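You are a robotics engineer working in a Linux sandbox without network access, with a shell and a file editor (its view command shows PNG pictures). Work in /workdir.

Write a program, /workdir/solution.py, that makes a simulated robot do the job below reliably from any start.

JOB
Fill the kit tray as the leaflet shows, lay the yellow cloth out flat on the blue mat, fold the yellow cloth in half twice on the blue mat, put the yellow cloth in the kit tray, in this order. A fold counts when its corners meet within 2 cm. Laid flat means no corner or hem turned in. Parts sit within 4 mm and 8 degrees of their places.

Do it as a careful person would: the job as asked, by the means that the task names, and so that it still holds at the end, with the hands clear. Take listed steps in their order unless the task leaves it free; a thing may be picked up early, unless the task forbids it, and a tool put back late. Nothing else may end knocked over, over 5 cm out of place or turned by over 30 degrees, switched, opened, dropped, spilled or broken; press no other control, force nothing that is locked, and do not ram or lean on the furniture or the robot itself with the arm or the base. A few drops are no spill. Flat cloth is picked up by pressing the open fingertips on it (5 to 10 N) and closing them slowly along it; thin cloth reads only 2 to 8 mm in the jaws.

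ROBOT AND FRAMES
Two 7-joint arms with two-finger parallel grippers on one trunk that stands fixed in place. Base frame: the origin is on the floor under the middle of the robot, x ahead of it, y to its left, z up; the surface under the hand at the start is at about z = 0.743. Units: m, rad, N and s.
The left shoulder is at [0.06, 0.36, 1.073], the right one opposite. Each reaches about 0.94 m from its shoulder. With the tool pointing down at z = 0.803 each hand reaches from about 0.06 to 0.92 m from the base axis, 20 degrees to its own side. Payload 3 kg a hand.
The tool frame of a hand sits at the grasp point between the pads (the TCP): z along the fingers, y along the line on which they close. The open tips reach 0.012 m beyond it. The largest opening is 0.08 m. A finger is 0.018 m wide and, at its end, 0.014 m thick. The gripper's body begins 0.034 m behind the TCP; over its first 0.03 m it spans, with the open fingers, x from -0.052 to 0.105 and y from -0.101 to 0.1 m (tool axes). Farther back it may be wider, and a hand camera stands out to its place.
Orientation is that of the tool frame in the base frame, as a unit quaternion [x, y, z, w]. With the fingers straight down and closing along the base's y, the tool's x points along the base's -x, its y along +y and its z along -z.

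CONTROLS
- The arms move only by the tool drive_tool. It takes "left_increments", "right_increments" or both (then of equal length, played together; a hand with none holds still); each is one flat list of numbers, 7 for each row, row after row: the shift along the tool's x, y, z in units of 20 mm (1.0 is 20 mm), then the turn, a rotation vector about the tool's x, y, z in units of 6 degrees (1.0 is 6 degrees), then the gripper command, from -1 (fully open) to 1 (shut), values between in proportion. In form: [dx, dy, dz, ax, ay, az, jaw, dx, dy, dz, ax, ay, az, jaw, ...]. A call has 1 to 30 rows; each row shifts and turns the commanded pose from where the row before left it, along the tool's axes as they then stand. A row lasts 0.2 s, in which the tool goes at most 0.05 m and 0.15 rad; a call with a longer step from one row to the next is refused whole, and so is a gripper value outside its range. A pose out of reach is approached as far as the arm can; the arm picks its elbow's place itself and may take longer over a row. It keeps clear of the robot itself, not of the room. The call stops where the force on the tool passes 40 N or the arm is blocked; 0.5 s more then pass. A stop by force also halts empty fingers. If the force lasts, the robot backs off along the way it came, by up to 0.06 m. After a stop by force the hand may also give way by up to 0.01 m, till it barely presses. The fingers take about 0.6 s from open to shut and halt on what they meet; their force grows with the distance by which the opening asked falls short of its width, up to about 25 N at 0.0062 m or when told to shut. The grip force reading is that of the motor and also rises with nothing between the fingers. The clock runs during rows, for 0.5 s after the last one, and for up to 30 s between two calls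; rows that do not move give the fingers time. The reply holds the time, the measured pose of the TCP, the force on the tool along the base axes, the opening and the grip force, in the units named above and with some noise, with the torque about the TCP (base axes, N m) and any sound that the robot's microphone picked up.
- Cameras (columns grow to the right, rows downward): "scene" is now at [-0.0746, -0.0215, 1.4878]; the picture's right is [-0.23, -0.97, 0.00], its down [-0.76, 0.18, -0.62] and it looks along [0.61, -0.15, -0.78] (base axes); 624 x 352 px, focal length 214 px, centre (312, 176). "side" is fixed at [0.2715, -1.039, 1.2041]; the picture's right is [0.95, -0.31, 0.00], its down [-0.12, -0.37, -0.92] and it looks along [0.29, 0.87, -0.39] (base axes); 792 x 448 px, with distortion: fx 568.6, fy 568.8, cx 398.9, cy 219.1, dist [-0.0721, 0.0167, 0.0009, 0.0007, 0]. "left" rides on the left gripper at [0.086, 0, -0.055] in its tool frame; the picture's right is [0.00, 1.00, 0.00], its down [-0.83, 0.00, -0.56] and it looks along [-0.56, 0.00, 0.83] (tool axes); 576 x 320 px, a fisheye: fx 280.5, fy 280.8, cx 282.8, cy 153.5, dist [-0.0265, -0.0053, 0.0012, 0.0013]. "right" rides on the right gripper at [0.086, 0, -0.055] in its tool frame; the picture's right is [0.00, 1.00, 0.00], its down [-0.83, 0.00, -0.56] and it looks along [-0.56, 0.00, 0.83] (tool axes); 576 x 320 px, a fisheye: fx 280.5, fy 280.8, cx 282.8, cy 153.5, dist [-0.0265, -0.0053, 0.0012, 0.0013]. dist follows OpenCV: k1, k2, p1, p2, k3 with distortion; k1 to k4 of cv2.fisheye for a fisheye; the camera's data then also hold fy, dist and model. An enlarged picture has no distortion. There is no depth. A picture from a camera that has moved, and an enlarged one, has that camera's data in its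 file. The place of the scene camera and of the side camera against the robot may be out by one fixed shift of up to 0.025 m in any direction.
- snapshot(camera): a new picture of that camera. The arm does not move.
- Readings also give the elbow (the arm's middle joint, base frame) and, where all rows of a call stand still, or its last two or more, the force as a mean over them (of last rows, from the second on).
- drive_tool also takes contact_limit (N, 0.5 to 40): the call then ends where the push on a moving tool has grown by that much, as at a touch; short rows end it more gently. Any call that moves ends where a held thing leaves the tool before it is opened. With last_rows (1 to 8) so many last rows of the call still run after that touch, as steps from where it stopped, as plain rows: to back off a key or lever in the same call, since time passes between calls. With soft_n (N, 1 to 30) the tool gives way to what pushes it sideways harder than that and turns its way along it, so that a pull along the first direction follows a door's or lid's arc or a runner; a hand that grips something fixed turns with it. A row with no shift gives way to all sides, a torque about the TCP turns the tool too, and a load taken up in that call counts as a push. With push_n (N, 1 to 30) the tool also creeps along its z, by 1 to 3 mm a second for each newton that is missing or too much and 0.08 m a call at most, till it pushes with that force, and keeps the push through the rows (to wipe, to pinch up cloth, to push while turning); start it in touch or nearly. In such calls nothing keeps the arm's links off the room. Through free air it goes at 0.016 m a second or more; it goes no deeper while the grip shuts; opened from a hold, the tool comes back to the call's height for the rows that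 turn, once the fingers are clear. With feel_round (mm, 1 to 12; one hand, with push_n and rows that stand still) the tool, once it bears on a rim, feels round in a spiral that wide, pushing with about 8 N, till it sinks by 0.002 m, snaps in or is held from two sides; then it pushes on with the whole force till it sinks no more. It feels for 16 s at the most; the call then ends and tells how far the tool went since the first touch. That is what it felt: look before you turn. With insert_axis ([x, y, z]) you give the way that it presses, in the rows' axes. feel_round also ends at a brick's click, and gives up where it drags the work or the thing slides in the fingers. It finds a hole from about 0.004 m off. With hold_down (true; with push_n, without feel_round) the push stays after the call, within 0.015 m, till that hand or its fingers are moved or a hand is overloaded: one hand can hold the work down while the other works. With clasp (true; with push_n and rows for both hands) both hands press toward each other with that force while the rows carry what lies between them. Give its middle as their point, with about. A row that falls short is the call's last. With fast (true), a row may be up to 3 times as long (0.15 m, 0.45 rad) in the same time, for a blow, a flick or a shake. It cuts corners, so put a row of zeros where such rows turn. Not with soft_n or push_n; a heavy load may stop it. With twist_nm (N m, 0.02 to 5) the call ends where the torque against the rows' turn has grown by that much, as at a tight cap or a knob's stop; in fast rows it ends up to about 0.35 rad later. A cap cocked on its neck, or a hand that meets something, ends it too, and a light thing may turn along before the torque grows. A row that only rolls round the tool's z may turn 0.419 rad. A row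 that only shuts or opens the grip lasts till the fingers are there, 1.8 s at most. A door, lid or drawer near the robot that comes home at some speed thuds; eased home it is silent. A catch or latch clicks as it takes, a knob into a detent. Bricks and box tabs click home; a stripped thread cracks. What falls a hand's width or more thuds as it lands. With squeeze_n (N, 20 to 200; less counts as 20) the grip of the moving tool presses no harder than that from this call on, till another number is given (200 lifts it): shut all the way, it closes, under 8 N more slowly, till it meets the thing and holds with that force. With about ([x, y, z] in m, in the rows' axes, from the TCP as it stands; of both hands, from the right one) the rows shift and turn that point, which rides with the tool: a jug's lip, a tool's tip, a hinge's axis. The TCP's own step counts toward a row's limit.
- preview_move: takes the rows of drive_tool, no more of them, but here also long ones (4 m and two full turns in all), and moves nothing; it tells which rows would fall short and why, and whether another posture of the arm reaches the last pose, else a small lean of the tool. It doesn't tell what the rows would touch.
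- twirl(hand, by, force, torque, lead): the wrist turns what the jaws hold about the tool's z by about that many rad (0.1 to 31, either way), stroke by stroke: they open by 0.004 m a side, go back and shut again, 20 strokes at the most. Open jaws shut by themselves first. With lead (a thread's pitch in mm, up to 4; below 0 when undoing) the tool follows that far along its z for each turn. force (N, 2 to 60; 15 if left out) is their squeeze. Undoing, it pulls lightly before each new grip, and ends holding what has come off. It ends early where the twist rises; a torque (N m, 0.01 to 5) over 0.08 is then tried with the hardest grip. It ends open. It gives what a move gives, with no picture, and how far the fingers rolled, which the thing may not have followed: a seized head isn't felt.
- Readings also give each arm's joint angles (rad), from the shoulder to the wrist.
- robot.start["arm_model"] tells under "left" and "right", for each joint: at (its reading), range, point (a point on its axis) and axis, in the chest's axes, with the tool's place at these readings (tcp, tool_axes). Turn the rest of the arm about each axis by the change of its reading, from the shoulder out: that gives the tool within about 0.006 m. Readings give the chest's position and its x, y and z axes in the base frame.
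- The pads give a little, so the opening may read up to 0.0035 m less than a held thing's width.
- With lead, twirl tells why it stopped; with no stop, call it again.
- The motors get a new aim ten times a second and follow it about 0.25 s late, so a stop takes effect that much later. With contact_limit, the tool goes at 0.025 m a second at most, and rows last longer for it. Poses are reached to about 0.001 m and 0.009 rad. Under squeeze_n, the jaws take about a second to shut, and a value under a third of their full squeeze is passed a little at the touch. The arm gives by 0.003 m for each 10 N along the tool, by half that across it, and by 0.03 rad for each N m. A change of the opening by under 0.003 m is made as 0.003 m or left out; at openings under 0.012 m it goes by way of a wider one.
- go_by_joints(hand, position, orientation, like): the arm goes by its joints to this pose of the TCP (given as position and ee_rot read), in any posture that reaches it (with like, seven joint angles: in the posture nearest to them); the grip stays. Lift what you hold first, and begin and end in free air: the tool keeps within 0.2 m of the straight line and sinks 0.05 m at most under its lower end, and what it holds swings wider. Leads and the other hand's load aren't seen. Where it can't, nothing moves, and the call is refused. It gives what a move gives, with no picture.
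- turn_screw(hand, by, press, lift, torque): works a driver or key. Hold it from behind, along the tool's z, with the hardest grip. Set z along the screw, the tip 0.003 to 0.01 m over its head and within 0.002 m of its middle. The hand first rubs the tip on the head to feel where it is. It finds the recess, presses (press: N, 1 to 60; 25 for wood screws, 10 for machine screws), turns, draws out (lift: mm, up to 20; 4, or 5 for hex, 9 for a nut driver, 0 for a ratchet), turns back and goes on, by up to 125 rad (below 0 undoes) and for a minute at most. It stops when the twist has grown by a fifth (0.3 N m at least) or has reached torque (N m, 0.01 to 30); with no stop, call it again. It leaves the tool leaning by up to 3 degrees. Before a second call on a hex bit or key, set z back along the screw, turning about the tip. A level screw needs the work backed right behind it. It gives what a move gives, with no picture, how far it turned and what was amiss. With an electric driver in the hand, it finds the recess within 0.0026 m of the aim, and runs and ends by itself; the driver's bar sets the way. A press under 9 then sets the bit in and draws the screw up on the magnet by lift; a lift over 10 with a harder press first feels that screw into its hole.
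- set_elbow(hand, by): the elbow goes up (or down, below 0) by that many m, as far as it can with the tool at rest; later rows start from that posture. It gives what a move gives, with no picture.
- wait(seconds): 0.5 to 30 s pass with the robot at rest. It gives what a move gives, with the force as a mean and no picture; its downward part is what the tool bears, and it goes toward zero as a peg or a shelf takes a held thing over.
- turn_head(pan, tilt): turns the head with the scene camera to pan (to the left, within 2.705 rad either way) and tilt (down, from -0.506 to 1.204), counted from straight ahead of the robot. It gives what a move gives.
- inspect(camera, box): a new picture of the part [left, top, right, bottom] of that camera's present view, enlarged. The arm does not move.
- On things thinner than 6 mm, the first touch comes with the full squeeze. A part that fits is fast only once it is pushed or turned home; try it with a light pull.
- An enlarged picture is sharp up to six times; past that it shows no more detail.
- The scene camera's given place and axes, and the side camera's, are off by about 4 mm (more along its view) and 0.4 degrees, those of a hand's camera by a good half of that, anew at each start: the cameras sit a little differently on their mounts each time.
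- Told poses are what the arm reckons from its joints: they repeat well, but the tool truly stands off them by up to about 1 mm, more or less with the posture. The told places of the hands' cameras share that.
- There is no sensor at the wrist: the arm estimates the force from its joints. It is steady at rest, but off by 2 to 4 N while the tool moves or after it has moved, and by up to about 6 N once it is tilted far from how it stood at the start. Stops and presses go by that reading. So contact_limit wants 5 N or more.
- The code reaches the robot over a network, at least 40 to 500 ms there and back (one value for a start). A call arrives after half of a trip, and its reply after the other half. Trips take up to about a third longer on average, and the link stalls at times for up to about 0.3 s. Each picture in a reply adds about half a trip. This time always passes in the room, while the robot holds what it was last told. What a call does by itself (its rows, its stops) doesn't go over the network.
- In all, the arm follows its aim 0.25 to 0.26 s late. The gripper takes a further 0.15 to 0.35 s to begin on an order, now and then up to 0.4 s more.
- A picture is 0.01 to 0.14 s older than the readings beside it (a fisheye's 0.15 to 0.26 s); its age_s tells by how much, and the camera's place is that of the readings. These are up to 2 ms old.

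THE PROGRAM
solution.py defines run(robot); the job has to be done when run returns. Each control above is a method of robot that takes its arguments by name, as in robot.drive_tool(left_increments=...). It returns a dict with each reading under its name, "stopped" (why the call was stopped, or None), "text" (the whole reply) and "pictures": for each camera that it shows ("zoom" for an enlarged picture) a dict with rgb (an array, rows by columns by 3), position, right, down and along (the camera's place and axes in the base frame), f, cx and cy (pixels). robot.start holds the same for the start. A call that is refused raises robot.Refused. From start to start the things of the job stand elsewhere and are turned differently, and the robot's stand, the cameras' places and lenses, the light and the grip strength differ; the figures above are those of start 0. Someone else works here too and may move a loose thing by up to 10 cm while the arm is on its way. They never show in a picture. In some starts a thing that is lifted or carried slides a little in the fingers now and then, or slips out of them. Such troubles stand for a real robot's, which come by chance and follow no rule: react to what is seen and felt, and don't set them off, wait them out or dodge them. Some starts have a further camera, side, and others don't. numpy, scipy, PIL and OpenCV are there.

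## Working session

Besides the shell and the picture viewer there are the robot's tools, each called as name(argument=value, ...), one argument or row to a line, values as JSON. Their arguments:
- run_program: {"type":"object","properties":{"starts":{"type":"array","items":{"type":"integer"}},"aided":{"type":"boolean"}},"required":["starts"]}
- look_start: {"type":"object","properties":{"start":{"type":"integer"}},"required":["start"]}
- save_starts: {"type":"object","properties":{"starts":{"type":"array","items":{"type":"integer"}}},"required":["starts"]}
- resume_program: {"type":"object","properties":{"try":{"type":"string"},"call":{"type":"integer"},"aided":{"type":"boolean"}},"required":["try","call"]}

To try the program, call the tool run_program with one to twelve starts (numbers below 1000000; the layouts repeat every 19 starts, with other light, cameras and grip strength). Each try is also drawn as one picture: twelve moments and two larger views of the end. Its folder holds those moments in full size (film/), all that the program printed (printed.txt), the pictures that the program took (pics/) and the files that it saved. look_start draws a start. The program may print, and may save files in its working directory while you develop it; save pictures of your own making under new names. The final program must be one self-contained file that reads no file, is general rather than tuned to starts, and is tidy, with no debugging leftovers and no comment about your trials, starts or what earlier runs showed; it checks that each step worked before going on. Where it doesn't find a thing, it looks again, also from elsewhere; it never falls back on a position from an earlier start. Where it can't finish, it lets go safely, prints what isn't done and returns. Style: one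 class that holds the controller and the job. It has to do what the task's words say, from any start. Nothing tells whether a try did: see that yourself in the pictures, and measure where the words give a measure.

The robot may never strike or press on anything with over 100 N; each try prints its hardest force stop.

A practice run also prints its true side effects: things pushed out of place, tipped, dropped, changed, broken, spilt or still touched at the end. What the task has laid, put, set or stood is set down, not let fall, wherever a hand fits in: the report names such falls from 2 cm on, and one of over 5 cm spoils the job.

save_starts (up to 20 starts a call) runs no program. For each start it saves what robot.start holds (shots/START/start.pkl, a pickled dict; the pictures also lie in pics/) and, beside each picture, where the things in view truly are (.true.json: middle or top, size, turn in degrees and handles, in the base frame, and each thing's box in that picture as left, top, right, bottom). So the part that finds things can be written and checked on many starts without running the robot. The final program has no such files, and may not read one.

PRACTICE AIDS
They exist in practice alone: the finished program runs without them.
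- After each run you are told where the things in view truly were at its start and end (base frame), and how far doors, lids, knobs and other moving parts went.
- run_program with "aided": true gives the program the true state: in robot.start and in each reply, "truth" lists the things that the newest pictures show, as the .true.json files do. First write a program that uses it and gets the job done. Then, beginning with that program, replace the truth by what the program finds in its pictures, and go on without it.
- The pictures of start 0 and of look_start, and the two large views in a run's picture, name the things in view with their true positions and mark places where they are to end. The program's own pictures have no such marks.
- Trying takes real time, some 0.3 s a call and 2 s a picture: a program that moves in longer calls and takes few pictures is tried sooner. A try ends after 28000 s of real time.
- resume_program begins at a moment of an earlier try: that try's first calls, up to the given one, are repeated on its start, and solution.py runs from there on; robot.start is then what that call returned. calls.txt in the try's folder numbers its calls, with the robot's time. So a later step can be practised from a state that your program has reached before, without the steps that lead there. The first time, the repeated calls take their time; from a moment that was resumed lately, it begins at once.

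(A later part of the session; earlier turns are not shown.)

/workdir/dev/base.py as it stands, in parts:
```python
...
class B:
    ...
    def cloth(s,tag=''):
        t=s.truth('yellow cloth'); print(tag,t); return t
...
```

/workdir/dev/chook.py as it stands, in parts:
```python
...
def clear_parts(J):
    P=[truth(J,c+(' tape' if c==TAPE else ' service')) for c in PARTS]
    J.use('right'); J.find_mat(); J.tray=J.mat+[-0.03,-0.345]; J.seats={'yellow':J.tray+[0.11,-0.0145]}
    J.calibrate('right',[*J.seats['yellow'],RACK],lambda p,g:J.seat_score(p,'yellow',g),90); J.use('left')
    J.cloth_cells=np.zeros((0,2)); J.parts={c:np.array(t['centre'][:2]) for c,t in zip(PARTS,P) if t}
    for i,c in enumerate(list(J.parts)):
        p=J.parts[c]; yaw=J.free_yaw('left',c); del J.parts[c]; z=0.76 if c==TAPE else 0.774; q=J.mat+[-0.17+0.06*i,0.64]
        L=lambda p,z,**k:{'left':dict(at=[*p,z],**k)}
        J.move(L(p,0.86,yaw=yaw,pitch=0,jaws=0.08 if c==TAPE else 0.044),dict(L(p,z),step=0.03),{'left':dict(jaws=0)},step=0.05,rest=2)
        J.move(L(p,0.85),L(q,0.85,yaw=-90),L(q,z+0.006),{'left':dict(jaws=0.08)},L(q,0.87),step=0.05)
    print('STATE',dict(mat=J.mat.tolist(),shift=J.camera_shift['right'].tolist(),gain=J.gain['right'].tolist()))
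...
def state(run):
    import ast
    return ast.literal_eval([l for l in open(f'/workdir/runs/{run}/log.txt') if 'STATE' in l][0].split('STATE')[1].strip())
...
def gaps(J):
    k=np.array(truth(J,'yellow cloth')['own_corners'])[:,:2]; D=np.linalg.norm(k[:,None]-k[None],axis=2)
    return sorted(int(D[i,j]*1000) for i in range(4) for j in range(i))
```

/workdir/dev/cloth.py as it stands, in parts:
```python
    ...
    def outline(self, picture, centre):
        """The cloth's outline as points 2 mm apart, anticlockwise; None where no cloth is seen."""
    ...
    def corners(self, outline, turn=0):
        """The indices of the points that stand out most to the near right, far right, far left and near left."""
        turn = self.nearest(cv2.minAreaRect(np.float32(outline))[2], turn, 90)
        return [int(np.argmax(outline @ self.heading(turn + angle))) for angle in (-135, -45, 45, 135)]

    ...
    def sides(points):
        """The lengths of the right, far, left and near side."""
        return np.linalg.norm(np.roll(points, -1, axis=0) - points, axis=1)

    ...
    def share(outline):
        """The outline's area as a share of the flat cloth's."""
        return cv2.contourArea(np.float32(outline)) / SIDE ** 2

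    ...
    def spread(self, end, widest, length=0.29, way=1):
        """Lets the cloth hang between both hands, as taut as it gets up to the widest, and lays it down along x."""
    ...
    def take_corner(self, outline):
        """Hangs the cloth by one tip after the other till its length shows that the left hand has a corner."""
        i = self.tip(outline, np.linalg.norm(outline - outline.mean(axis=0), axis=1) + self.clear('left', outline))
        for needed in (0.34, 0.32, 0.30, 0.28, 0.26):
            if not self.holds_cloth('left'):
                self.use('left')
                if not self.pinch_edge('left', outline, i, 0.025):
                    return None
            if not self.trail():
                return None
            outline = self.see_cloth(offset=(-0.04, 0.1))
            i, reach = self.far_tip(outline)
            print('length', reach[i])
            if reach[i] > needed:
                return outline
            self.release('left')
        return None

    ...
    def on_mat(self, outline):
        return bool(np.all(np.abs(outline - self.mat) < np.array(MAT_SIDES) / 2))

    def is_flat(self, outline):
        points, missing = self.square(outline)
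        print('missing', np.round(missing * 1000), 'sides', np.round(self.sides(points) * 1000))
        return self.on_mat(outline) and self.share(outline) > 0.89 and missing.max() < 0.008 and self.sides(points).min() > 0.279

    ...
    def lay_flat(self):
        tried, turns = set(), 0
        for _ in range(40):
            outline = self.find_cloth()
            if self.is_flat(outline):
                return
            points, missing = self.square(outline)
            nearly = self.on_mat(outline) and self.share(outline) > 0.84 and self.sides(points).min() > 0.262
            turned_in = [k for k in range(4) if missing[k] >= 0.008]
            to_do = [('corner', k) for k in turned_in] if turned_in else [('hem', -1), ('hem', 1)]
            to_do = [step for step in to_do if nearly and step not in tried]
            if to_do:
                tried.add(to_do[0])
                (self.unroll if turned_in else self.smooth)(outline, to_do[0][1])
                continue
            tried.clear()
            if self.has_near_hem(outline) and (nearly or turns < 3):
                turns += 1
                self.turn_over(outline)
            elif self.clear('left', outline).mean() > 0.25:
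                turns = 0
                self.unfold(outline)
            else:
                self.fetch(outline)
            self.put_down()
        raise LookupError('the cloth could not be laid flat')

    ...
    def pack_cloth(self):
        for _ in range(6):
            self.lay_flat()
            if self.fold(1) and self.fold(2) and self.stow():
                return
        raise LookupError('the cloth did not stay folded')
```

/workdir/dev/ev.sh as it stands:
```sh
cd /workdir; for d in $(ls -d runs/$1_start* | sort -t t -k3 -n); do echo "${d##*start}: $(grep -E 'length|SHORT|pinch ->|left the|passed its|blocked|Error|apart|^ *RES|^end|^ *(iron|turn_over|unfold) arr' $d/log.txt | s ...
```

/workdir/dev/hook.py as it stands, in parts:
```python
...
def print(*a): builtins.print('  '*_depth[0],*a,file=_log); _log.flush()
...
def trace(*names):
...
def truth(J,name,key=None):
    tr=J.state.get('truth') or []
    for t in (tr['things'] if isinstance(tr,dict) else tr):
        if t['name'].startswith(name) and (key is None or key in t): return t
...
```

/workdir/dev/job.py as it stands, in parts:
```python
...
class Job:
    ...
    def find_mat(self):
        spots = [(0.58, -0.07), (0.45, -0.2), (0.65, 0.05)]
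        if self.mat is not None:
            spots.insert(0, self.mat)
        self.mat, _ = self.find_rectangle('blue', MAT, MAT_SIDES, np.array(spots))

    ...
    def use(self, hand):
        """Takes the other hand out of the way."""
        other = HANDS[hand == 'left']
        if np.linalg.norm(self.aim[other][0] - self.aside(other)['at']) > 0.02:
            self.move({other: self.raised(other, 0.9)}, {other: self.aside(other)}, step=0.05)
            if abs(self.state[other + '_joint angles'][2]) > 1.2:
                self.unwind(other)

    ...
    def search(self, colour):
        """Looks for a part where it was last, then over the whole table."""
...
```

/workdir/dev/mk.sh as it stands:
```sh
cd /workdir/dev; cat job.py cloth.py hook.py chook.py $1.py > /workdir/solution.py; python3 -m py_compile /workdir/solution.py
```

View /workdir/dev/m.png

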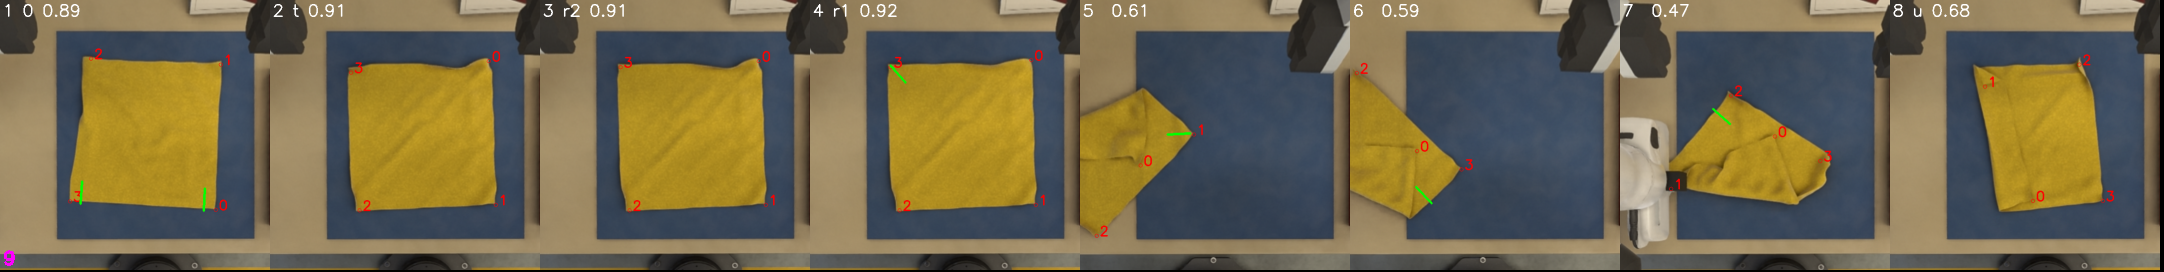

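```bash
cd /workdir; python3 - <<'E'
s=open('/workdir/dev/chook.py').read()
s=s.replace("q=J.mat+[-0.17+0.06*i,0.64]","q=np.array([max(J.mat[0]-0.17,0.36)+0.06*i,J.mat[1]+0.68])")
s=s.replace("L(q,0.85,yaw=-90),","L(np.maximum(p,[0.36,-1]),0.85),L(q,0.85,yaw=-90),")
s=s.replace("J.use('right'); J.find_mat(); J.tray=J.mat+[-0.03,-0.345];","J.use('right'); J.find_mat(); J.tray=J.mat+[-0.03,-0.345]; J.tray_turn=0;")
open('/workdir/dev/chook.py','w').write(s)
s=open('/workdir/dev/cloth.py').read()
s=s.replace("""        print('missing', np.round(missing * 1000), 'sides', np.round(self.sides(points) * 1000))
        return self.on_mat(outline) and self.share(outline) > 0.89 and missing.max() < 0.008 and self.sides(points).min() > 0.279""",
"""        sides = self.sides(outline[self.corners(outline)])
        print('missing', np.round(missing * 1000), 'sides', np.round(self.sides(points) * 1000), np.round(sides * 1000))
        return self.on_mat(outline) and self.share(outline) > 0.89 and missing.max() < 0.01 and sides.min() > 0.276""")
s=s.replace("missing[k] >= 0.008","missing[k] >= 0.01")
s=s.replace("for needed in (0.34, 0.32, 0.30, 0.28, 0.26)","for needed in (0.33, 0.31, 0.29, 0.27, 0.25)")
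open('/workdir/dev/cloth.py','w').write(s)
E
cat > dev/d2.py <<'E'
trace('unfold','turn_over','smooth','unroll','fold','unwind','stow','fetch','lay_flat')
def dev(J):
    clear_parts(J); J.ALONG,J.INSET=((22,0.016),(32,0.012))[int(J.mat[0]*1e4)%2]; print('RES par',J.ALONG)
    _fc=J.find_cloth
    def fc():
        if J.state['time']>850 and not J.flat: raise LookupError('time')
        return _fc()
    J.find_cloth=fc; J.flat=False
    _lf=J.lay_flat
    def lf():
        J.flat=False; _lf(); t=truth(J,'yellow cloth'); print('RES flat',t['lies_open'],spread(t),'t',int(J.state['time']),'c',J.ncall); J.flat=True
    J.lay_flat=lf
    _fo=J.fold
    def fo(n):
        r=_fo(n); print(f'RES f{n}',r,gaps(J)[:2] if n==1 else gaps(J)[-1],'c',J.ncall); return r
    J.fold=fo
    J.pack_cloth(); print('RES DONE',gaps(J)[-1])
E
sed -i 's/(iron|turn_over|unfold) arr/(unroll|smooth|fetch|turn_over|unfold) arr/; s/(iron|smooth|turn_over|unfold|fold) arr/(unroll|fetch|smooth|turn_over|unfold|fold) arr/; s/s\/.\*apart (0\\.\[0-9\]{3})\[0-9\]\* (.).\*\/A\\1\\2\//s\/.*apart 0\\.([0-9]{1,3})[0-9]* 0\\.([0-9]{1,3})[0-9]* (.).*\/A\\1-\\2\\3\//' dev/ev.sh; sh dev/ev.sh 037; sh dev/mk.sh d2
```

```text
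9: turn_over p A248-251F unroll2 unroll1 unfold p L0.338 p L0.328 p A268-296T p A167-182T 
```

run_program(
  starts=[0,1,2,3,6,7,9,11,13,14,15,16],
  aided=true,
)

```text
start 0: the program ran to its end; ended at 977 s after 386 calls; force stops 5, the hardest at 40 N; side effects: none; picture: runs/038_start0/film.png
truly, at the start (base frame, m): green service fuse middle [0.41, 0.199, 0.765], turned 63.0 degrees; red service fuse middle [0.522, 0.177, 0.765], turned 118.0 degrees; blue service fuse middle [0.424, 0.317, 0.765], turned -141.0 degrees; yellow service fuse middle [0.505, 0.12, 0.765], turned -28.0 degrees; purple tape roll middle [0.525, 0.256, 0.749], turned 45.0 degrees; yellow cloth middle [0.716, 0.13, 0.76], its own corners [[0.717, 0.244, 0.742], [0.683, 0.173, 0.741], [0.669, -0.004, 0.744], [0.754, 0.129, 0.755]], 22% lying open; blue mat top [0.61, -0.12, 0.743], turned -90.0 degrees; kit tray top [0.54, -0.465, 0.744], turned -90.0 degrees; kit tray middle [0.58, -0.465, 0.76], turned -90.0 degrees
truly, at the end (base frame, m): green service fuse middle [0.607, 0.558, 0.765], turned -3.0 degrees; red service fuse middle [0.551, 0.557, 0.765], turned 43.0 degrees; blue service fuse middle [0.491, 0.558, 0.765], turned 136.0 degrees; yellow service fuse middle [0.429, 0.559, 0.765], turned -47.0 degrees; purple tape roll middle [0.612, 0.242, 0.749], turned 12.0 degrees; yellow cloth middle [0.667, -0.15, 0.753], its own corners [[0.739, -0.233, 0.754], [0.696, 0.012, 0.744], [0.745, -0.147, 0.752], [0.659, -0.203, 0.744]], 33% lying open; blue mat top [0.61, -0.12, 0.743], turned -90.0 degrees; kit tray top [0.54, -0.465, 0.744], turned -90.0 degrees; service kit leaflet middle [0.943, -0.31, 0.873], turned -97.0 degrees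; kit tray middle [0.58, -0.465, 0.76], turned -90.0 degrees
EXC th()
  File "solution.py", line 1158, in fc
    if J.state['time']>850 and not J.flat: raise LookupError('time')
                                           ^^^^^^^^^^^^^^^^^^^^^^^^^
LookupError: time

start 1: the program ran to its end; ended at 1009 s after 340 calls; force stops 1, the hardest at 40 N; side effects: none; picture: runs/038_start1/film.png
truly, at the start (base frame, m): green service fuse middle [0.555, 0.367, 0.765], turned 113.0 degrees; red service fuse middle [0.491, 0.33, 0.765], turned 99.0 degrees; blue service fuse middle [0.611, 0.164, 0.765], turned -81.0 degrees; yellow service fuse middle [0.492, 0.249, 0.765], turned -9.0 degrees; purple tape roll middle [0.579, 0.275, 0.749], turned 74.0 degrees; yellow cloth middle [0.803, 0.257, 0.758], its own corners [[0.84, 0.346, 0.741], [0.787, 0.277, 0.741], [0.7, 0.188, 0.741], [0.892, 0.2, 0.742]], 26% lying open; blue mat top [0.66, -0.07, 0.743], turned -90.0 degrees; kit tray top [0.59, -0.415, 0.744], turned -90.0 degrees; kit tray middle [0.63, -0.415, 0.76], turned -90.0 degrees
truly, at the end (base frame, m): green service fuse middle [0.67, 0.605, 0.765], turned 22.0 degrees; red service fuse middle [0.553, 0.495, 0.765], turned 45.0 degrees; blue service fuse middle [0.458, 0.348, 0.751], turned 113.0 degrees; yellow service fuse middle [0.49, 0.606, 0.765], turned -65.0 degrees; purple tape roll middle [0.638, 0.406, 0.749], turned 32.0 degrees; yellow cloth middle [0.591, -0.027, 0.748], its own corners [[0.713, 0.032, 0.744], [0.64, -0.187, 0.765], [0.61, -0.1, 0.75], [0.52, 0.127, 0.747]], 62% lying open; blue mat top [0.66, -0.07, 0.743], turned -90.0 degrees; kit tray top [0.59, -0.415, 0.744], turned -90.0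 degrees
EXC th()
  File "solution.py", line 1158, in fc
    if J.state['time']>850 and not J.flat: raise LookupError('time')
                                           ^^^^^^^^^^^^^^^^^^^^^^^^^
LookupError: time

start 2: the program ran to its end; ended at 882 s after 293 calls; force stops 1, the hardest at 40 N; side effects: none; picture: runs/038_start2/film.png
truly, at the start (base frame, m): green service fuse middle [0.355, 0.205, 0.765], turned 42.0 degrees; red service fuse middle [0.437, 0.375, 0.765], turned 46.0 degrees; blue service fuse middle [0.3, 0.24, 0.765], turned -159.0 degrees; yellow service fuse middle [0.319, 0.287, 0.765], turned 104.0 degrees; purple tape roll middle [0.479, 0.29, 0.749], turned -55.0 degrees; yellow cloth middle [0.579, 0.257, 0.757], its own corners [[0.622, 0.357, 0.741], [0.572, 0.292, 0.74], [0.484, 0.179, 0.744], [0.62, 0.238, 0.743]], 20% lying open; blue mat top [0.51, -0.02, 0.743], turned -90.0 degrees; kit tray top [0.44, -0.365, 0.744], turned -90.0 degrees
truly, at the end (base frame, m): green service fuse middle [0.532, 0.654, 0.765], turned -20.0 degrees; red service fuse middle [0.474, 0.658, 0.765], turned -47.0 degrees; blue service fuse middle [0.3, 0.24, 0.765], turned -159.0 degrees; yellow service fuse middle [0.36, 0.658, 0.765], turned -31.0 degrees; purple tape roll middle [0.6, 0.659, 0.749], turned -136.0 degrees; yellow cloth middle [0.5, 0.002, 0.746], its own corners [[0.38, 0.148, 0.758], [0.407, -0.099, 0.744], [0.631, -0.148, 0.757], [0.63, 0.113, 0.77]], 88% lying open; blue mat top [0.51, -0.02, 0.743], turned -90.0 degrees; kit tray top [0.44, -0.365, 0.744], turned -90.0 degrees; kit tray middle [0.48, -0.365, 0.76], turned -90.0 degrees; service kit leaflet middle [0.891, -0.278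, 0.873], turned -106.0 degrees
EXC th()
  File "solution.py", line 1158, in fc
    if J.state['time']>850 and not J.flat: raise LookupError('time')
                                           ^^^^^^^^^^^^^^^^^^^^^^^^^
LookupError: time

start 3: the program ran to its end; ended at 865 s after 291 calls; force stops 0; side effects: sk blue fuse on the floor; picture: runs/038_start3/film.png
truly, at the start (base frame, m): green service fuse middle [0.536, 0.388, 0.765], turned -107.0 degrees; red service fuse middle [0.542, 0.439, 0.765], turned 121.0 degrees; blue service fuse middle [0.452, 0.457, 0.765], turned 46.0 degrees; yellow service fuse middle [0.427, 0.223, 0.765], turned 49.0 degrees; purple tape roll middle [0.519, 0.29, 0.749], turned 51.0 degrees; yellow cloth middle [0.706, 0.253, 0.758], its own corners [[0.742, 0.346, 0.741], [0.7, 0.27, 0.741], [0.62, 0.17, 0.744], [0.647, 0.289, 0.741]], 24% lying open; blue mat top [0.61, -0.02, 0.743], turned -90.0 degrees; kit tray top [0.54, -0.365, 0.744], turned -90.0 degrees; kit tray middle [0.58, -0.365, 0.76], turned -90.0 degrees
truly, at the end (base frame, m): green service fuse middle [0.609, 0.663, 0.765], turned 159.0 degrees; red service fuse middle [0.553, 0.662, 0.765], turned -29.0 degrees; blue service fuse middle [0.882, 0.733, 0.011], turned -101.0 degrees; yellow service fuse middle [0.432, 0.663, 0.765], turned -17.0 degrees; purple tape roll middle [0.679, 0.663, 0.749], turned -30.0 degrees; yellow cloth middle [0.597, -0.001, 0.746], its own corners [[0.452, -0.153, 0.745], [0.742, -0.13, 0.748], [0.705, 0.129, 0.753], [0.461, 0.135, 0.744]], 91% lying open; blue mat top [0.61, -0.02, 0.743], turned -90.0 degrees; kit tray top [0.54, -0.365, 0.744], turned -90.0 degrees; service kit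 leaflet middle [0.959, -0.228, 0.873], turned -88.0 degrees; kit tray middle [0.58, -0.365, 0.76], turned -90.0 degrees
EXC th()
  File "solution.py", line 1158, in fc
    if J.state['time']>850 and not J.flat: raise LookupError('time')
                                           ^^^^^^^^^^^^^^^^^^^^^^^^^
LookupError: time

start 6: the program ran to its end; ended at 888 s after 296 calls; force stops 1, the hardest at 40 N; side effects: none; picture: runs/038_start6/film.png
truly, at the start (base frame, m): green service fuse middle [0.554, 0.199, 0.765], turned 24.0 degrees; red service fuse middle [0.615, 0.169, 0.765], turned -7.0 degrees; blue service fuse middle [0.499, 0.191, 0.765], turned 0.0 degrees; yellow service fuse middle [0.533, 0.306, 0.765], turned -10.0 degrees; purple tape roll middle [0.673, 0.327, 0.749], turned 97.0 degrees; yellow cloth middle [0.746, 0.254, 0.758], its own corners [[0.816, 0.332, 0.741], [0.744, 0.291, 0.741], [0.62, 0.161, 0.74], [0.775, 0.275, 0.78]], 23% lying open; blue mat top [0.66, -0.07, 0.743], turned -90.0 degrees; kit tray top [0.59, -0.415, 0.744], turned -90.0 degrees; kit tray middle [0.63, -0.415, 0.76], turned -90.0 degrees; service kit leaflet middle [1.056, -0.248, 0.873], turned -93.0 degrees
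truly, at the end (base frame, m): green service fuse middle [0.667, 0.609, 0.765], turned -46.0 degrees; red service fuse middle [0.604, 0.609, 0.765], turned -74.0 degrees; blue service fuse middle [0.542, 0.61, 0.765], turned -73.0 degrees; yellow service fuse middle [0.484, 0.61, 0.765], turned -96.0 degrees; purple tape roll middle [0.73, 0.609, 0.749], turned 10.0 degrees; yellow cloth middle [0.6, 0.217, 0.752], its own corners [[0.554, 0.121, 0.744], [0.574, 0.133, 0.765], [0.571, 0.389, 0.761], [0.611, 0.202, 0.741]], 33% lying open; blue mat top [0.66, -0.07, 0.743], turned -90.0 degrees; kit tray top [0.59, -0.415, 0.744], turned -90.0 degrees
EXC th()
  File "solution.py", line 1158, in fc
    if J.state['time']>850 and not J.flat: raise LookupError('time')
                                           ^^^^^^^^^^^^^^^^^^^^^^^^^
LookupError: time

start 7: the program ran to its end; ended at 864 s after 292 calls; force stops 0; side effects: none; picture: runs/038_start7/film.png
truly, at the start (base frame, m): green service fuse middle [0.37, 0.237, 0.765], turned 173.0 degrees; red service fuse middle [0.402, 0.105, 0.765], turned 164.0 degrees; blue service fuse middle [0.452, 0.141, 0.765], turned -154.0 degrees; yellow service fuse middle [0.472, 0.047, 0.765], turned -91.0 degrees; purple tape roll middle [0.557, 0.17, 0.749], turned -172.0 degrees; yellow cloth middle [0.681, 0.112, 0.759], its own corners [[0.714, 0.197, 0.741], [0.679, 0.109, 0.74], [0.588, 0.018, 0.744], [0.622, 0.169, 0.742]], 25% lying open; blue mat top [0.56, -0.17, 0.743], turned -90.0 degrees; kit tray top [0.49, -0.515, 0.744], turned -90.0 degrees; service kit leaflet middle [0.968, -0.365, 0.873], turned -96.0 degrees; kit tray middle [0.53, -0.515, 0.76], turned -90.0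 degrees
truly, at the end (base frame, m): green service fuse middle [0.567, 0.511, 0.765], turned 105.0 degrees; red service fuse middle [0.501, 0.511, 0.765], turned 108.0 degrees; blue service fuse middle [0.443, 0.511, 0.765], turned 115.0 degrees; yellow service fuse middle [0.384, 0.51, 0.765], turned -143.0 degrees; purple tape roll middle [0.632, 0.51, 0.749], turned 119.0 degrees; yellow cloth middle [0.553, -0.176, 0.745], its own corners [[0.426, -0.326, 0.759], [0.411, -0.059, 0.744], [0.651, -0.021, 0.749], [0.678, -0.29, 0.755]], 88% lying open; blue mat top [0.56, -0.17, 0.743], turned -90.0 degrees; kit tray top [0.49, -0.515, 0.744], turned -90.0 degrees; kit tray middle [0.53, -0.515, 0.76], turned -90.0 degrees; service kit leaflet middle [0.968, -0.365, 0.873], turned -96.0 degrees
EXC th()
  File "solution.py", line 1158, in fc
    if J.state['time']>850 and not J.flat: raise LookupError('time')
                                           ^^^^^^^^^^^^^^^^^^^^^^^^^
LookupError: time

start 9: the program ran to its end; ended at 949 s after 302 calls; force stops 0; side effects: none; picture: runs/038_start9/film.png
truly, at the start (base frame, m): green service fuse middle [0.479, 0.261, 0.765], turned -166.0 degrees; red service fuse middle [0.541, 0.485, 0.765], turned -65.0 degrees; blue service fuse middle [0.476, 0.374, 0.765], turned -56.0 degrees; yellow service fuse middle [0.426, 0.331, 0.765], turned 90.0 degrees; purple tape roll middle [0.379, 0.45, 0.749], turned 112.0 degrees; yellow cloth middle [0.679, 0.313, 0.76], its own corners [[0.693, 0.427, 0.741], [0.664, 0.343, 0.741], [0.627, 0.194, 0.744], [0.613, 0.242, 0.741]], 22% lying open; blue mat top [0.56, 0.03, 0.743], turned -90.0 degrees; kit tray top [0.49, -0.315, 0.744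], turned -90.0 degrees; kit tray middle [0.53, -0.315, 0.76], turned -90.0 degrees
truly, at the end (base frame, m): green service fuse middle [0.563, 0.714, 0.765], turned 116.0 degrees; red service fuse middle [0.507, 0.713, 0.765], turned -167.0 degrees; blue service fuse middle [0.444, 0.714, 0.765], turned -148.0 degrees; yellow service fuse middle [0.386, 0.714, 0.765], turned 5.0 degrees; purple tape roll middle [0.63, 0.713, 0.749], turned 7.0 degrees; yellow cloth middle [0.497, 0.078, 0.748], its own corners [[0.662, 0.127, 0.746], [0.44, 0.223, 0.744], [0.534, -0.003, 0.744], [0.511, -0.061, 0.744]], 57% lying open; blue mat top [0.56, 0.03, 0.743], turned -90.0 degrees; kit tray top [0.49, -0.315, 0.744], turned -90.0 degrees
EXC th()
  File "solution.py", line 1158, in fc
    if J.state['time']>850 and not J.flat: raise LookupError('time')
                                           ^^^^^^^^^^^^^^^^^^^^^^^^^
LookupError: time

start 11: the program ran to its end; ended at 967 s after 373 calls; force stops 0; side effects: none; picture: runs/038_start11/film.png
truly, at the start (base frame, m): green service fuse middle [0.496, 0.135, 0.765], turned 11.0 degrees; red service fuse middle [0.49, 0.221, 0.765], turned 76.0 degrees; blue service fuse middle [0.354, 0.121, 0.765], turned 103.0 degrees; yellow service fuse middle [0.403, 0.11, 0.765], turned -31.0 degrees; purple tape roll middle [0.518, 0.352, 0.749], turned 127.0 degrees; yellow cloth middle [0.636, 0.165, 0.758], its own corners [[0.682, 0.262, 0.741], [0.64, 0.187, 0.741], [0.57, 0.045, 0.744], [0.554, 0.148, 0.741]], 22% lying open; blue mat top [0.56, -0.12, 0.743], turned -90.0 degrees; kit tray top [0.49, -0.465, 0.744], turned -90.0 degrees; kit tray middle [0.53, -0.465, 0.76], turned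 -90.0 degrees; service kit leaflet middle [0.881, -0.418, 0.873], turned -93.0 degrees
truly, at the end (base frame, m): green service fuse middle [0.577, 0.325, 0.751], turned 87.0 degrees; red service fuse middle [0.51, 0.558, 0.765], turned 4.0 degrees; blue service fuse middle [0.443, 0.558, 0.765], turned 50.0 degrees; yellow service fuse middle [0.383, 0.557, 0.765], turned -84.0 degrees; purple tape roll middle [0.572, 0.454, 0.749], turned 90.0 degrees; yellow cloth middle [0.563, -0.112, 0.748], its own corners [[0.657, 0.025, 0.744], [0.42, -0.003, 0.765], [0.439, -0.27, 0.759], [0.666, -0.177, 0.744]], 82% lying open; blue mat top [0.56, -0.12, 0.743], turned -90.0 degrees; kit tray top [0.49, -0.465, 0.744], turned -90.0 degrees; kit tray middle [0.53, -0.465, 0.76], turned -90.0 degrees; service kit leaflet middle [0.881, -0.418, 0.873], turned -93.0 degrees
EXC th()
  File "solution.py", line 1158, in fc
    if J.state['time']>850 and not J.flat: raise LookupError('time')
                                           ^^^^^^^^^^^^^^^^^^^^^^^^^
LookupError: time

start 13: the program ran to its end; ended at 914 s after 303 calls; force stops 1, the hardest at 40 N; side effects: none; picture: runs/038_start13/film.png
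truly, at the start (base frame, m): green service fuse middle [0.515, 0.286, 0.765], turned -145.0 degrees; red service fuse middle [0.492, 0.34, 0.765], turned 35.0 degrees; blue service fuse middle [0.385, 0.276, 0.765], turned 121.0 degrees; yellow service fuse middle [0.453, 0.168, 0.765], turned 53.0 degrees; purple tape roll middle [0.441, 0.429, 0.749], turned -129.0 degrees; yellow cloth middle [0.649, 0.293, 0.757], its own corners [[0.666, 0.39, 0.741], [0.646, 0.3, 0.741], [0.603, 0.157, 0.741], [0.578, 0.321, 0.742]], 26% lying open; blue mat top [0.56, -0.07, 0.743], turned -90.0 degrees; kit tray top [0.49, -0.415, 0.744], turned -90.0 degrees; kit tray middle [0.53, -0.415, 0.76], turned -90.0 degrees
truly, at the end (base frame, m): green service fuse middle [0.565, 0.612, 0.765], turned 135.0 degrees; red service fuse middle [0.5, 0.613, 0.765], turned -20.0 degrees; blue service fuse middle [0.44, 0.612, 0.765], turned 46.0 degrees; yellow service fuse middle [0.382, 0.611, 0.765], turned -13.0 degrees; purple tape roll middle [0.63, 0.611, 0.749], turned 131.0 degrees; yellow cloth middle [0.566, -0.075, 0.749], its own corners [[0.472, -0.078, 0.744], [0.472, -0.049, 0.747], [0.469, -0.053, 0.748], [0.486, -0.086, 0.75]], 27% lying open; blue mat top [0.56, -0.07, 0.743], turned -90.0 degrees; kit tray top [0.49, -0.415, 0.744], turned -90.0 degrees
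EXC th()
  File "solution.py", line 1158, in fc
    if J.state['time']>850 and not J.flat: raise LookupError('time')
                                           ^^^^^^^^^^^^^^^^^^^^^^^^^
LookupError: time

start 14: the program ran to its end; ended at 858 s after 306 calls; force stops 1, the hardest at 40 N; side effects: sk green fuse on the floor; sk cloth is still touched; picture: runs/038_start14/film.png
truly, at the start (base frame, m): green service fuse middle [0.336, 0.154, 0.765], turned 149.0 degrees; red service fuse middle [0.286, 0.209, 0.765], turned -110.0 degrees; blue service fuse middle [0.436, 0.285, 0.765], turned -32.0 degrees; yellow service fuse middle [0.267, 0.127, 0.765], turned 150.0 degrees; purple tape roll middle [0.411, 0.202, 0.749], turned -94.0 degrees; yellow cloth middle [0.585, 0.233, 0.759], its own corners [[0.637, 0.33, 0.741], [0.594, 0.263, 0.74], [0.512, 0.119, 0.741], [0.492, 0.223, 0.741]], 24% lying open; blue mat top [0.46, -0.12, 0.743], turned -90.0 degrees; kit tray top [0.39, -0.465, 0.744], turned -90.0 degrees; service kit leaflet middle [0.838, -0.326, 0.873], turned -79.0 degrees; kit tray middle [0.43, -0.465, 0.76], turned -90.0 degrees
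truly, at the end (base frame, m): green service fuse middle [0.738, 0.457, 0.011], turned 41.0 degrees; red service fuse middle [0.286, 0.209, 0.765], turned -110.0 degrees; blue service fuse middle [0.42, 0.561, 0.765], turned -110.0 degrees; yellow service fuse middle [0.352, 0.562, 0.765], turned 165.0 degrees; purple tape roll middle [0.568, 0.496, 0.749], turned -148.0 degrees; yellow cloth middle [0.443, -0.103, 0.745], its own corners [[0.594, -0.237, 0.75], [0.563, 0.026, 0.766], [0.291, 0.042, 0.743], [0.306, -0.251, 0.747]], 94% lying open; blue mat top [0.46, -0.12, 0.743], turned -90.0 degrees; kit tray top [0.39, -0.465, 0.744], turned -90.0 degrees; kit tray middle [0.43, -0.465, 0.76], turned -90.0 degrees
EXC th()
  File "solution.py", line 1158, in fc
    if J.state['time']>850 and not J.flat: raise LookupError('time')
                                           ^^^^^^^^^^^^^^^^^^^^^^^^^
LookupError: time

start 15: the program ran to its end; ended at 944 s after 334 calls; force stops 0; side effects: none; picture: runs/038_start15/film.png
truly, at the start (base frame, m): green service fuse middle [0.674, 0.309, 0.765], turned 35.0 degrees; red service fuse middle [0.527, 0.264, 0.765], turned 65.0 degrees; blue service fuse middle [0.563, 0.342, 0.765], turned -23.0 degrees; yellow service fuse middle [0.568, 0.479, 0.765], turned -172.0 degrees; purple tape roll middle [0.603, 0.266, 0.749], turned -117.0 degrees; yellow cloth middle [0.792, 0.292, 0.759], its own corners [[0.838, 0.385, 0.741], [0.802, 0.308, 0.74], [0.694, 0.208, 0.741], [0.843, 0.267, 0.741]], 22% lying open; blue mat top [0.66, -0.02, 0.743], turned -90.0 degrees; kit tray top [0.59, -0.365, 0.744], turned -90.0 degrees; kit tray middle [0.63, -0.365, 0.76], turned -90.0 degrees
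truly, at the end (base frame, m): green service fuse middle [0.661, 0.658, 0.765], turned -49.0 degrees; red service fuse middle [0.602, 0.658, 0.765], turned -15.0 degrees; blue service fuse middle [0.542, 0.657, 0.765], turned -110.0 degrees; yellow service fuse middle [0.48, 0.657, 0.765], turned 82.0 degrees; purple tape roll middle [0.729, 0.658, 0.749], turned 163.0 degrees; yellow cloth middle [0.571, 0.048, 0.752], its own corners [[0.717, 0.082, 0.744], [0.56, -0.133, 0.746], [0.523, 0.021, 0.762], [0.507, 0.205, 0.741]], 51% lying open; blue mat top [0.66, -0.02, 0.743], turned -90.0 degrees; kit tray top [0.59, -0.365, 0.744], turned -90.0 degrees
EXC th()
  File "solution.py", line 1158, in fc
    if J.state['time']>850 and not J.flat: raise LookupError('time')
                                           ^^^^^^^^^^^^^^^^^^^^^^^^^
LookupError: time

start 16: the program ran to its end; ended at 924 s after 306 calls; force stops 0; side effects: none; picture: runs/038_start16/film.png
truly, at the start (base frame, m): green service fuse middle [0.521, 0.247, 0.765], turned 8.0 degrees; red service fuse middle [0.546, 0.29, 0.765], turned 177.0 degrees; blue service fuse middle [0.462, 0.262, 0.765], turned 171.0 degrees; yellow service fuse middle [0.413, 0.237, 0.765], turned -166.0 degrees; purple tape roll middle [0.472, 0.363, 0.749], turned 141.0 degrees; yellow cloth middle [0.732, 0.346, 0.756], its own corners [[0.754, 0.438, 0.741], [0.71, 0.357, 0.741], [0.652, 0.242, 0.741], [0.678, 0.28, 0.777]], 20% lying open; blue mat top [0.61, -0.02, 0.743], turned -90.0 degrees; kit tray top [0.54, -0.365, 0.744], turned -90.0 degrees; kit tray middle [0.58, -0.365, 0.76], turned -90.0 degrees
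truly, at the end (base frame, m): green service fuse middle [0.615, 0.662, 0.765], turned -69.0 degrees; red service fuse middle [0.554, 0.662, 0.765], turned 45.0 degrees; blue service fuse middle [0.494, 0.663, 0.765], turned 96.0 degrees; yellow service fuse middle [0.435, 0.663, 0.765], turned 103.0 degrees; purple tape roll middle [0.681, 0.661, 0.749], turned 50.0 degrees; yellow cloth middle [0.602, 0.008, 0.747], its own corners [[0.724, -0.117, 0.745], [0.714, 0.098, 0.755], [0.451, 0.14, 0.747], [0.499, -0.114, 0.744]], 84% lying open; blue mat top [0.61, -0.02, 0.743], turned -90.0 degrees; kit tray top [0.54, -0.365, 0.744], turned -90.0 degrees; kit tray middle [0.58, -0.365, 0.76], turned -90.0 degrees; service kit leaflet middle [0.971, -0.269, 0.873], turned -94.0 degrees
EXC th()
  File "solution.py", line 1158, in fc
    if J.state['time']>850 and not J.flat: raise LookupError('time')
                                           ^^^^^^^^^^^^^^^^^^^^^^^^^
LookupError: time
```

```bash
cd /workdir; sh dev/ev.sh 038
```

```text
0:  par 22 unfold p L0.244 p L0.232 p L0.245 pF[0.0] unfold pF[0.0008] unfold LOST pF[0.0] unfold pF[0.0] unfold pF[0.0] unfold pF[0.0] unfold pF[0.0] unfold pF[0.0] unfold pF[0.0] unfold FORCE pF[0.0] unfold pF[0.0] unfold pF[0.0] unfold pF[0.0004] unfold pF[0.0] unfold FORCE pF[0.0] unfold pF[0.0004] unfold pF[0.0003] unfold pF[0.0] unfold pF[0.0005] unfold FORCE pF[0.0] unfold FORCE pF[0.0] unfold pF[0.0] unfold FORCE pF[0.0] unfold p L0.236 pF[0.0] unfold p L0.210 p L0.215 p L0.319 p A261-311F p A201-224T     if J.state['time']>850 and not J.flat: raise LookupError('time') LookupError: time 
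1: LOST LOST LOST  par 22 unfold p L0.283 p L0.290 p L0.274 p L0.274 p A240-270T p A24-24F unfold p L0.270 p L0.237 p L0.242 p L0.296 p A242-292F unfold p L0.246 p L0.249 FORCE p L0.264 p L0.267 p L0.217 unfold p L0.256 p L0.268 p L0.244 p L0.253 p L0.217 unfold p L0.217 p L0.261 p L0.232 p L0.234 p L0.278 p A239-288F     if J.state['time']>850 and not J.flat: raise LookupError('time') LookupError: time 
2: SHORT SHORT  par 22 unfold p L0.328 p LOST unfold p L0.331 p A264-299T turn_over FORCE p A241-254F unfold p L0.331 p A274-324F p A181-217T turn_over p A233-253F  flat 0.95 [289, 281, 284, 288, 409, 399] t 398 c 133 p  f1 True [15, 31] c 146 p  f2 True 49 c 160 p fetch p unfold p L0.299 p L0.269 p L0.273 p L0.337 p A276-319T p A204-238F turn_over p A193-209F turn_over p A236-249F turn_over p A232-240T     if J.state['time']>850 and not J.flat: raise LookupError('time') LookupError: time 
3:  par 22 unfold p L0.340 p A268-276T p LOST A203-239T unfold p L0.325 p L0.315 p A236-269T p A195-220T turn_over p A199-205T turn_over p A238-251F  flat 0.96 [284, 282, 290, 287, 412, 397] t 394 c 128 p  f1 True [7, 20] c 141 p  f2 False 47 c 155 unfold p L0.130 p L0.293 p L0.342 p A269-319F p A168-180T turn_over p A222-233T smooth-1 smooth1  flat 0.93 [281, 283, 280, 292, 421, 381] t 712 c 238 p  f1 False [33, 40] c 251 unfold p L0.339 p A264-314F p A170-206F unroll1     if J.state['time']>850 and not J.flat: raise LookupError('time') LookupError: time 
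6:  par 32 unfold p L0.231 pF[0.0] unfold p L0.187 LOST pF[0.0] unfold p L0.203 p L0.293 p L0.221 p L0.229 p L0.217 unfold FORCE p L0.244 p L0.191 p L0.290 p A229-270T unfold p L0.301 p L0.231 p L0.250 p L0.253 p L0.217 unfold p L0.227 p L0.265 p L0.280 p L0.231 p L0.244     if J.state['time']>850 and not J.flat: raise LookupError('time') LookupError: time 
7:  par 22 unfold p L0.267 p L0.352 p A292-341F p A218-237F unfold p L0.285 p L0.346 p A292-331T p A212-227T unfold p L0.327 p L0.276 p L0.275 p L0.318 p A248-297F unfold p L0.318 p L0.297 p L0.264 p L0.320 p A248-298F p A153-180T turn_over p A225-241T unroll0 unroll2 unroll3 unroll1 turn_over p A231-240T     if J.state['time']>850 and not J.flat: raise LookupError('time') LookupError: time 
9:  par 32 unfold p L0.291 p L0.322 LOST pF[0.0] p LOST A259-303T unfold pF[0.0005] unfold p L0.338 p A270-320F p A199-225T unroll2 unroll3 turn_over p A225-231F  flat 0.96 [291, 279, 285, 282, 404, 400] t 445 c 134 p  f1 True [5, 8] c 147 p  f2 True 28 c 161 p fetch p unfold pF[0.0] unfold p L0.285 p L0.234 pF[0.0] unfold p L0.186 p L0.313 p A255-297T unfold p L0.299 p L0.328 p A267-290T     if J.state['time']>850 and not J.flat: raise LookupError('time') LookupError: time 
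11: LOST LOST  par 32 unfold p L0.234 pF[0.0] unfold p L0.245 pF[0.0] unfold pF[0.0] unfold pF[0.0] unfold pF[0.0] unfold pF[0.0003] unfold pF[0.0003] unfold pF[0.0] unfold pF[0.0] unfold pF[0.0] unfold LOST p L0.191 p L0.313 p A250-300F turn_over p A232-232F unfold p L0.361 p A295-330T p A198-221T unroll2 turn_over p A218-231F unroll3 smooth-1  flat 0.94 [289, 291, 274, 287, 409, 398] t 703 c 274 p  f1 True [9, 11] c 287 p  f2 True 50 c 301 p fetch p unfold p L0.234 p L0.323 p A281-331F p A154-176T     if J.state['time']>850 and not J.flat: raise LookupError('time') LookupError: time 
13:  par 22 unfold p L0.205 p L0.289 p L0.283 LOST p L0.325 p A273-316T p A183-196T turn_over p A240-251F smooth-1 smooth1 turn_over p A243-252F  flat 0.96 [293, 286, 281, 277, 408, 396] t 404 c 128 p  f1 False [22, 32] c 141 unfold p L0.335 p A278-310T turn_over p A253-253F unfold p L0.235 FORCE p L0.254 p L0.242 pF[0.0] unfold p L0.350 p A288-338F p A197-203T turn_over p A241-253F unroll0  flat 0.97 [288, 276, 286, 286, 405, 399] t 840 c 276 p  f1 True [8, 12] c 289 p  f2 False 39 c 303     if J.state['time']>850 and not J.flat: raise LookupError('time') LookupError: time 
14: SHORT SHORT BLOCK BLOCK  par 32 unfold p L0.226 p L0.254 pF[0.0] unfold p L0.171 p L0.187 p L0.187 p L0.261 pF[0.0] unfold p L0.230 p L0.227 p L0.313 p A238-288F unfold p L0.340 p A277-320T SHORT pF[0.0466] SHORT pF[0.0466] SHORT pF[0.0466] SHORT SHORT SHORT unfold p L0.336 p A262-295T SHORT pF[0.0466] SHORT pF[0.0448] SHORT pF[0.0466] SHORT SHORT SHORT unfold p L0.321 p L0.301 p L0.362 p A301-35F p A186-214T turn_over p A218-223T smooth-1 FORCE     if J.state['time']>850 and not J.flat: raise LookupError('time') LookupError: time 
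15:  par 22 unfold p L0.169 p L0.315 p A263-312F p A214-239F smooth-1  flat 0.97 [296, 277, 287, 291, 411, 402] t 221 c 75 p  f1 True [7, 17] c 88 p  f2 False 50 c 102 unfold p L0.139 p L0.190 p L0.206 pF[0.0] unfold p L0.205 p L0.258 p L0.308 p A259-308F p A158-187T turn_over p A236-250F smooth-1  flat 0.96 [283, 288, 275, 296, 417, 390] t 636 c 222 p  f1 True [9, 24] c 235 p  f2 True 34 c 249 p fetch p unfold p L0.243 p L0.241 p L0.204 p L0.315 p A256-306F     if J.state['time']>850 and not J.flat: raise LookupError('time') LookupError: time 
16:  par 22 unfold p L0.294 p L0.356 p A301-339T p A180-198T turn_over p A243-253F turn_over p A234-250T smooth-1 smooth1 turn_over p A250-253F smooth-1 smooth1 turn_over p A241-249F unfold p L0.375 p A306-346T p A177-217F turn_over p A244-249T smooth-1  flat 0.94 [277, 290, 272, 270, 401, 383] t 614 c 195 p  f1 True [9, 23] c 209 p  f2 True 67 c 223 LOST p fetch p unfold p L0.297 p L0.260 p L0.347 p A280-309T p A184-195T     if J.state['time']>850 and not J.flat: raise LookupError('time') LookupError: time 
```

```bash
cd /workdir; cat > dev/foldsheet.py <<'E'
import sys,glob,cv2,numpy as np,re
run=sys.argv[1]; w=int(sys.argv[2]); per=int(sys.argv[3]); groups=[]
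for d in sorted(glob.glob(f'/workdir/runs/{run}_start*'),key=lambda d:int(d.split('start')[-1])):
    v=None; cur=None
    for l in open(d+'/log.txt'):
        m=re.search(r'VIEW (\d+)',l)
        if m: v=int(m.group(1))
        if 'RES flat' in l: cur=[v+1]; groups.append((d,cur))
        if 'RES f1' in l: cur.append(v+('True' in l))
        if 'RES f2' in l: cur.append(v)
rows=[]
for d,g in groups:
    ims=[cv2.resize(cv2.imread(f'{d}/v{v:02d}.png')[80:-20,60:-40],(w,w),interpolation=cv2.INTER_AREA) for v in g]
    ims+=[np.zeros((w,w,3),np.uint8)]*(3-len(ims)); cv2.putText(ims[0],d.split('start')[-1]+':%d'%g[0],(3,w-6),0,0.6,(255,0,255),2); rows.append(np.hstack(ims))
rows+=[np.zeros_like(rows[0])]*(-len(rows)%per)
cv2.imwrite('/workdir/dev/m.png',np.vstack([np.hstack(rows[i:i+per]) for i in range(0,len(rows),per)]))
E
python3 dev/foldsheet.py 038 300 2; for s in 2 3 9 11 13 15 16; do echo "== $s"; awk '/^ *fold 2/,/RES f2/' runs/038_start$s/log.txt | grep -E "folded|pinch ->|RES|push_n" | cut -c1-150 | sed -E 's/.*push_n.* (w[0-9.]+) .* (w[0-9.]+)/\1 \2/' | tr '\n' ';'; echo; done
```

```text
== 2
   folded 2 0.1584 0.3097 0.912 [15.  6. -1.  5.];   folded 1 0.1584 0.3097 0.912 [15.  6. -1.  5.];w0.0025 w0.006;   pinch -> True [0.0025, 0.0025];   folded 2 0.1567 0.1632 0.881 [23. 10. -1.  2.]; RES f2 True 49 c 160;
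== 3
   folded 2 0.1494 0.3012 0.952 [ 5.  2. -4. -1.];   folded 1 0.1494 0.3012 0.952 [ 5.  2. -4. -1.];w0.0028 w0.0112;   pinch -> True [0.0028, 0.0112];   folded 2 0.1504 0.1702 0.895 [24.  5.  3. -2.];   folded 1 0.1504 0.1702 0.895 [24.  5.  3. -2.]; RES f2 False 47 c 155;
== 9
   folded 2 0.1513 0.2978 0.97 [ 4.  4. -1.  2.];   folded 1 0.1513 0.2978 0.97 [ 4.  4. -1.  2.];w0.003 w0.0032;   pinch -> True [0.003, 0.0032];   folded 2 0.1494 0.1571 0.952 [11.  2.  0.  4.]; RES f2 True 28 c 161;
== 11
   folded 2 0.1487 0.2989 0.972 [ 6.  5. -1. -1.];   folded 1 0.1487 0.2989 0.972 [ 6.  5. -1. -1.];w0.003 w0.0109;   pinch -> True [0.003, 0.0109];   folded 2 0.1572 0.1648 0.887 [27.  2.  2. -5.]; RES f2 True 50 c 301;
== 13
   folded 2 0.1513 0.2998 0.961 [ 6.  4. -1.  2.];   folded 1 0.1513 0.2998 0.961 [ 6.  4. -1.  2.];w0.0026 w0.0081;   pinch -> True [0.0026, 0.0035];   folded 2 0.1556 0.1601 0.877 [25. 10.  7.  3.];   folded 1 0.1556 0.1601 0.877 [25. 10.  7.  3.]; RES f2 False 39 c 303;
== 15
   folded 2 0.1481 0.3058 0.95 [4. 2. 7. 4.];   folded 1 0.1481 0.3058 0.95 [4. 2. 7. 4.];w0.0044 w0.0059;   pinch -> True [0.0043, 0.0027];   folded 2 0.1514 0.1734 0.902 [22.  3.  3.  5.];   folded 1 0.1514 0.1734 0.902 [22.  3.  3.  5.]; RES f2 False 50 c 102;   folded 2 0.15 0.3015 0.959 [ 6.  3. -3. -1.];   folded 1 0.15 0.3015 0.959 [ 6.  3. -3. -1.];w0.0029 w0.0043;   pinch -> True [0.0029, 0.0034];   folded 2 0.1531 0.1599 0.907 [19.  7.  1.  4.]; RES f2 True 34 c 249;
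== 16
   folded 2 0.1531 0.2992 0.955 [6. 3. 2. 1.];   folded 1 0.1531 0.2992 0.955 [6. 3. 2. 1.];w0.003 w0.0032;   pinch -> True [0.003, 0.0032];   folded 2 0.1605 0.1619 0.883 [32.  5.  0.  7.]; RES f2 True 67 c 223;[ WARN:0@0.031] global loadsave.cpp:275 findDecoder imread_('/workdir/runs/038_start0/v59.png'): can't open/read file: check file path/integrity
Traceback (most recent call last):
  File "/workdir/dev/foldsheet.py", line 13, in <module>
    ims=[cv2.resize(cv2.imread(f'{d}/v{v:02d}.png')[80:-20,60:-40],(w,w),interpolation=cv2.INTER_AREA) for v in g]
                    ~~~~~~~~~~~~~~~~~~~~~~~~~~~~~~~^^^^^^^^^^^^^^^
TypeError: 'NoneType' object is not subscriptable
```

View /workdir/dev/m.png

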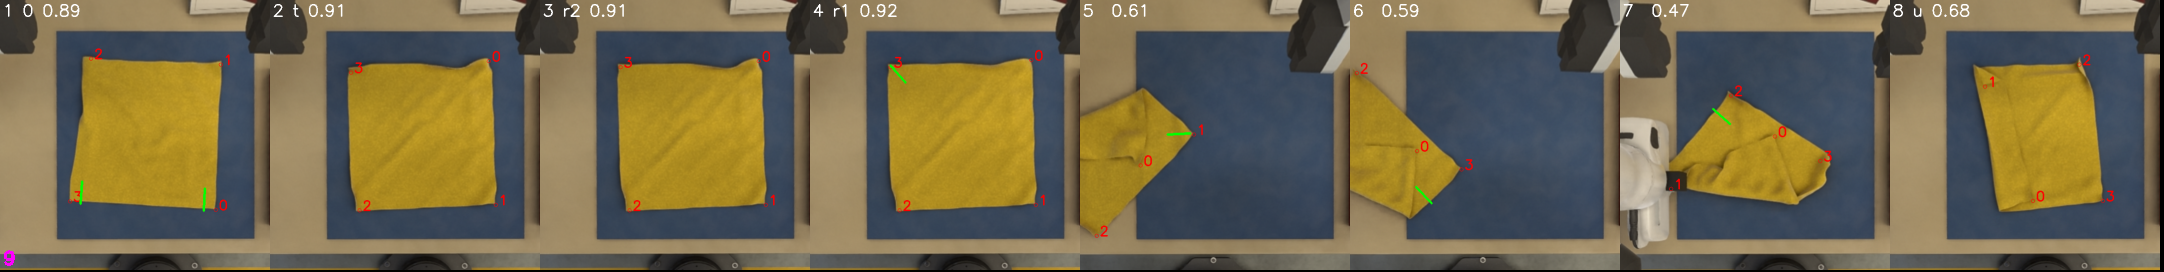

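```bash
cd /workdir; sed -i "s/        m=re.search(r'VIEW/        if 'print(' in l: continue\n        m=re.search(r'VIEW/" dev/foldsheet.py; python3 dev/foldsheet.py 038 300 2
```

```text
(no output)
```

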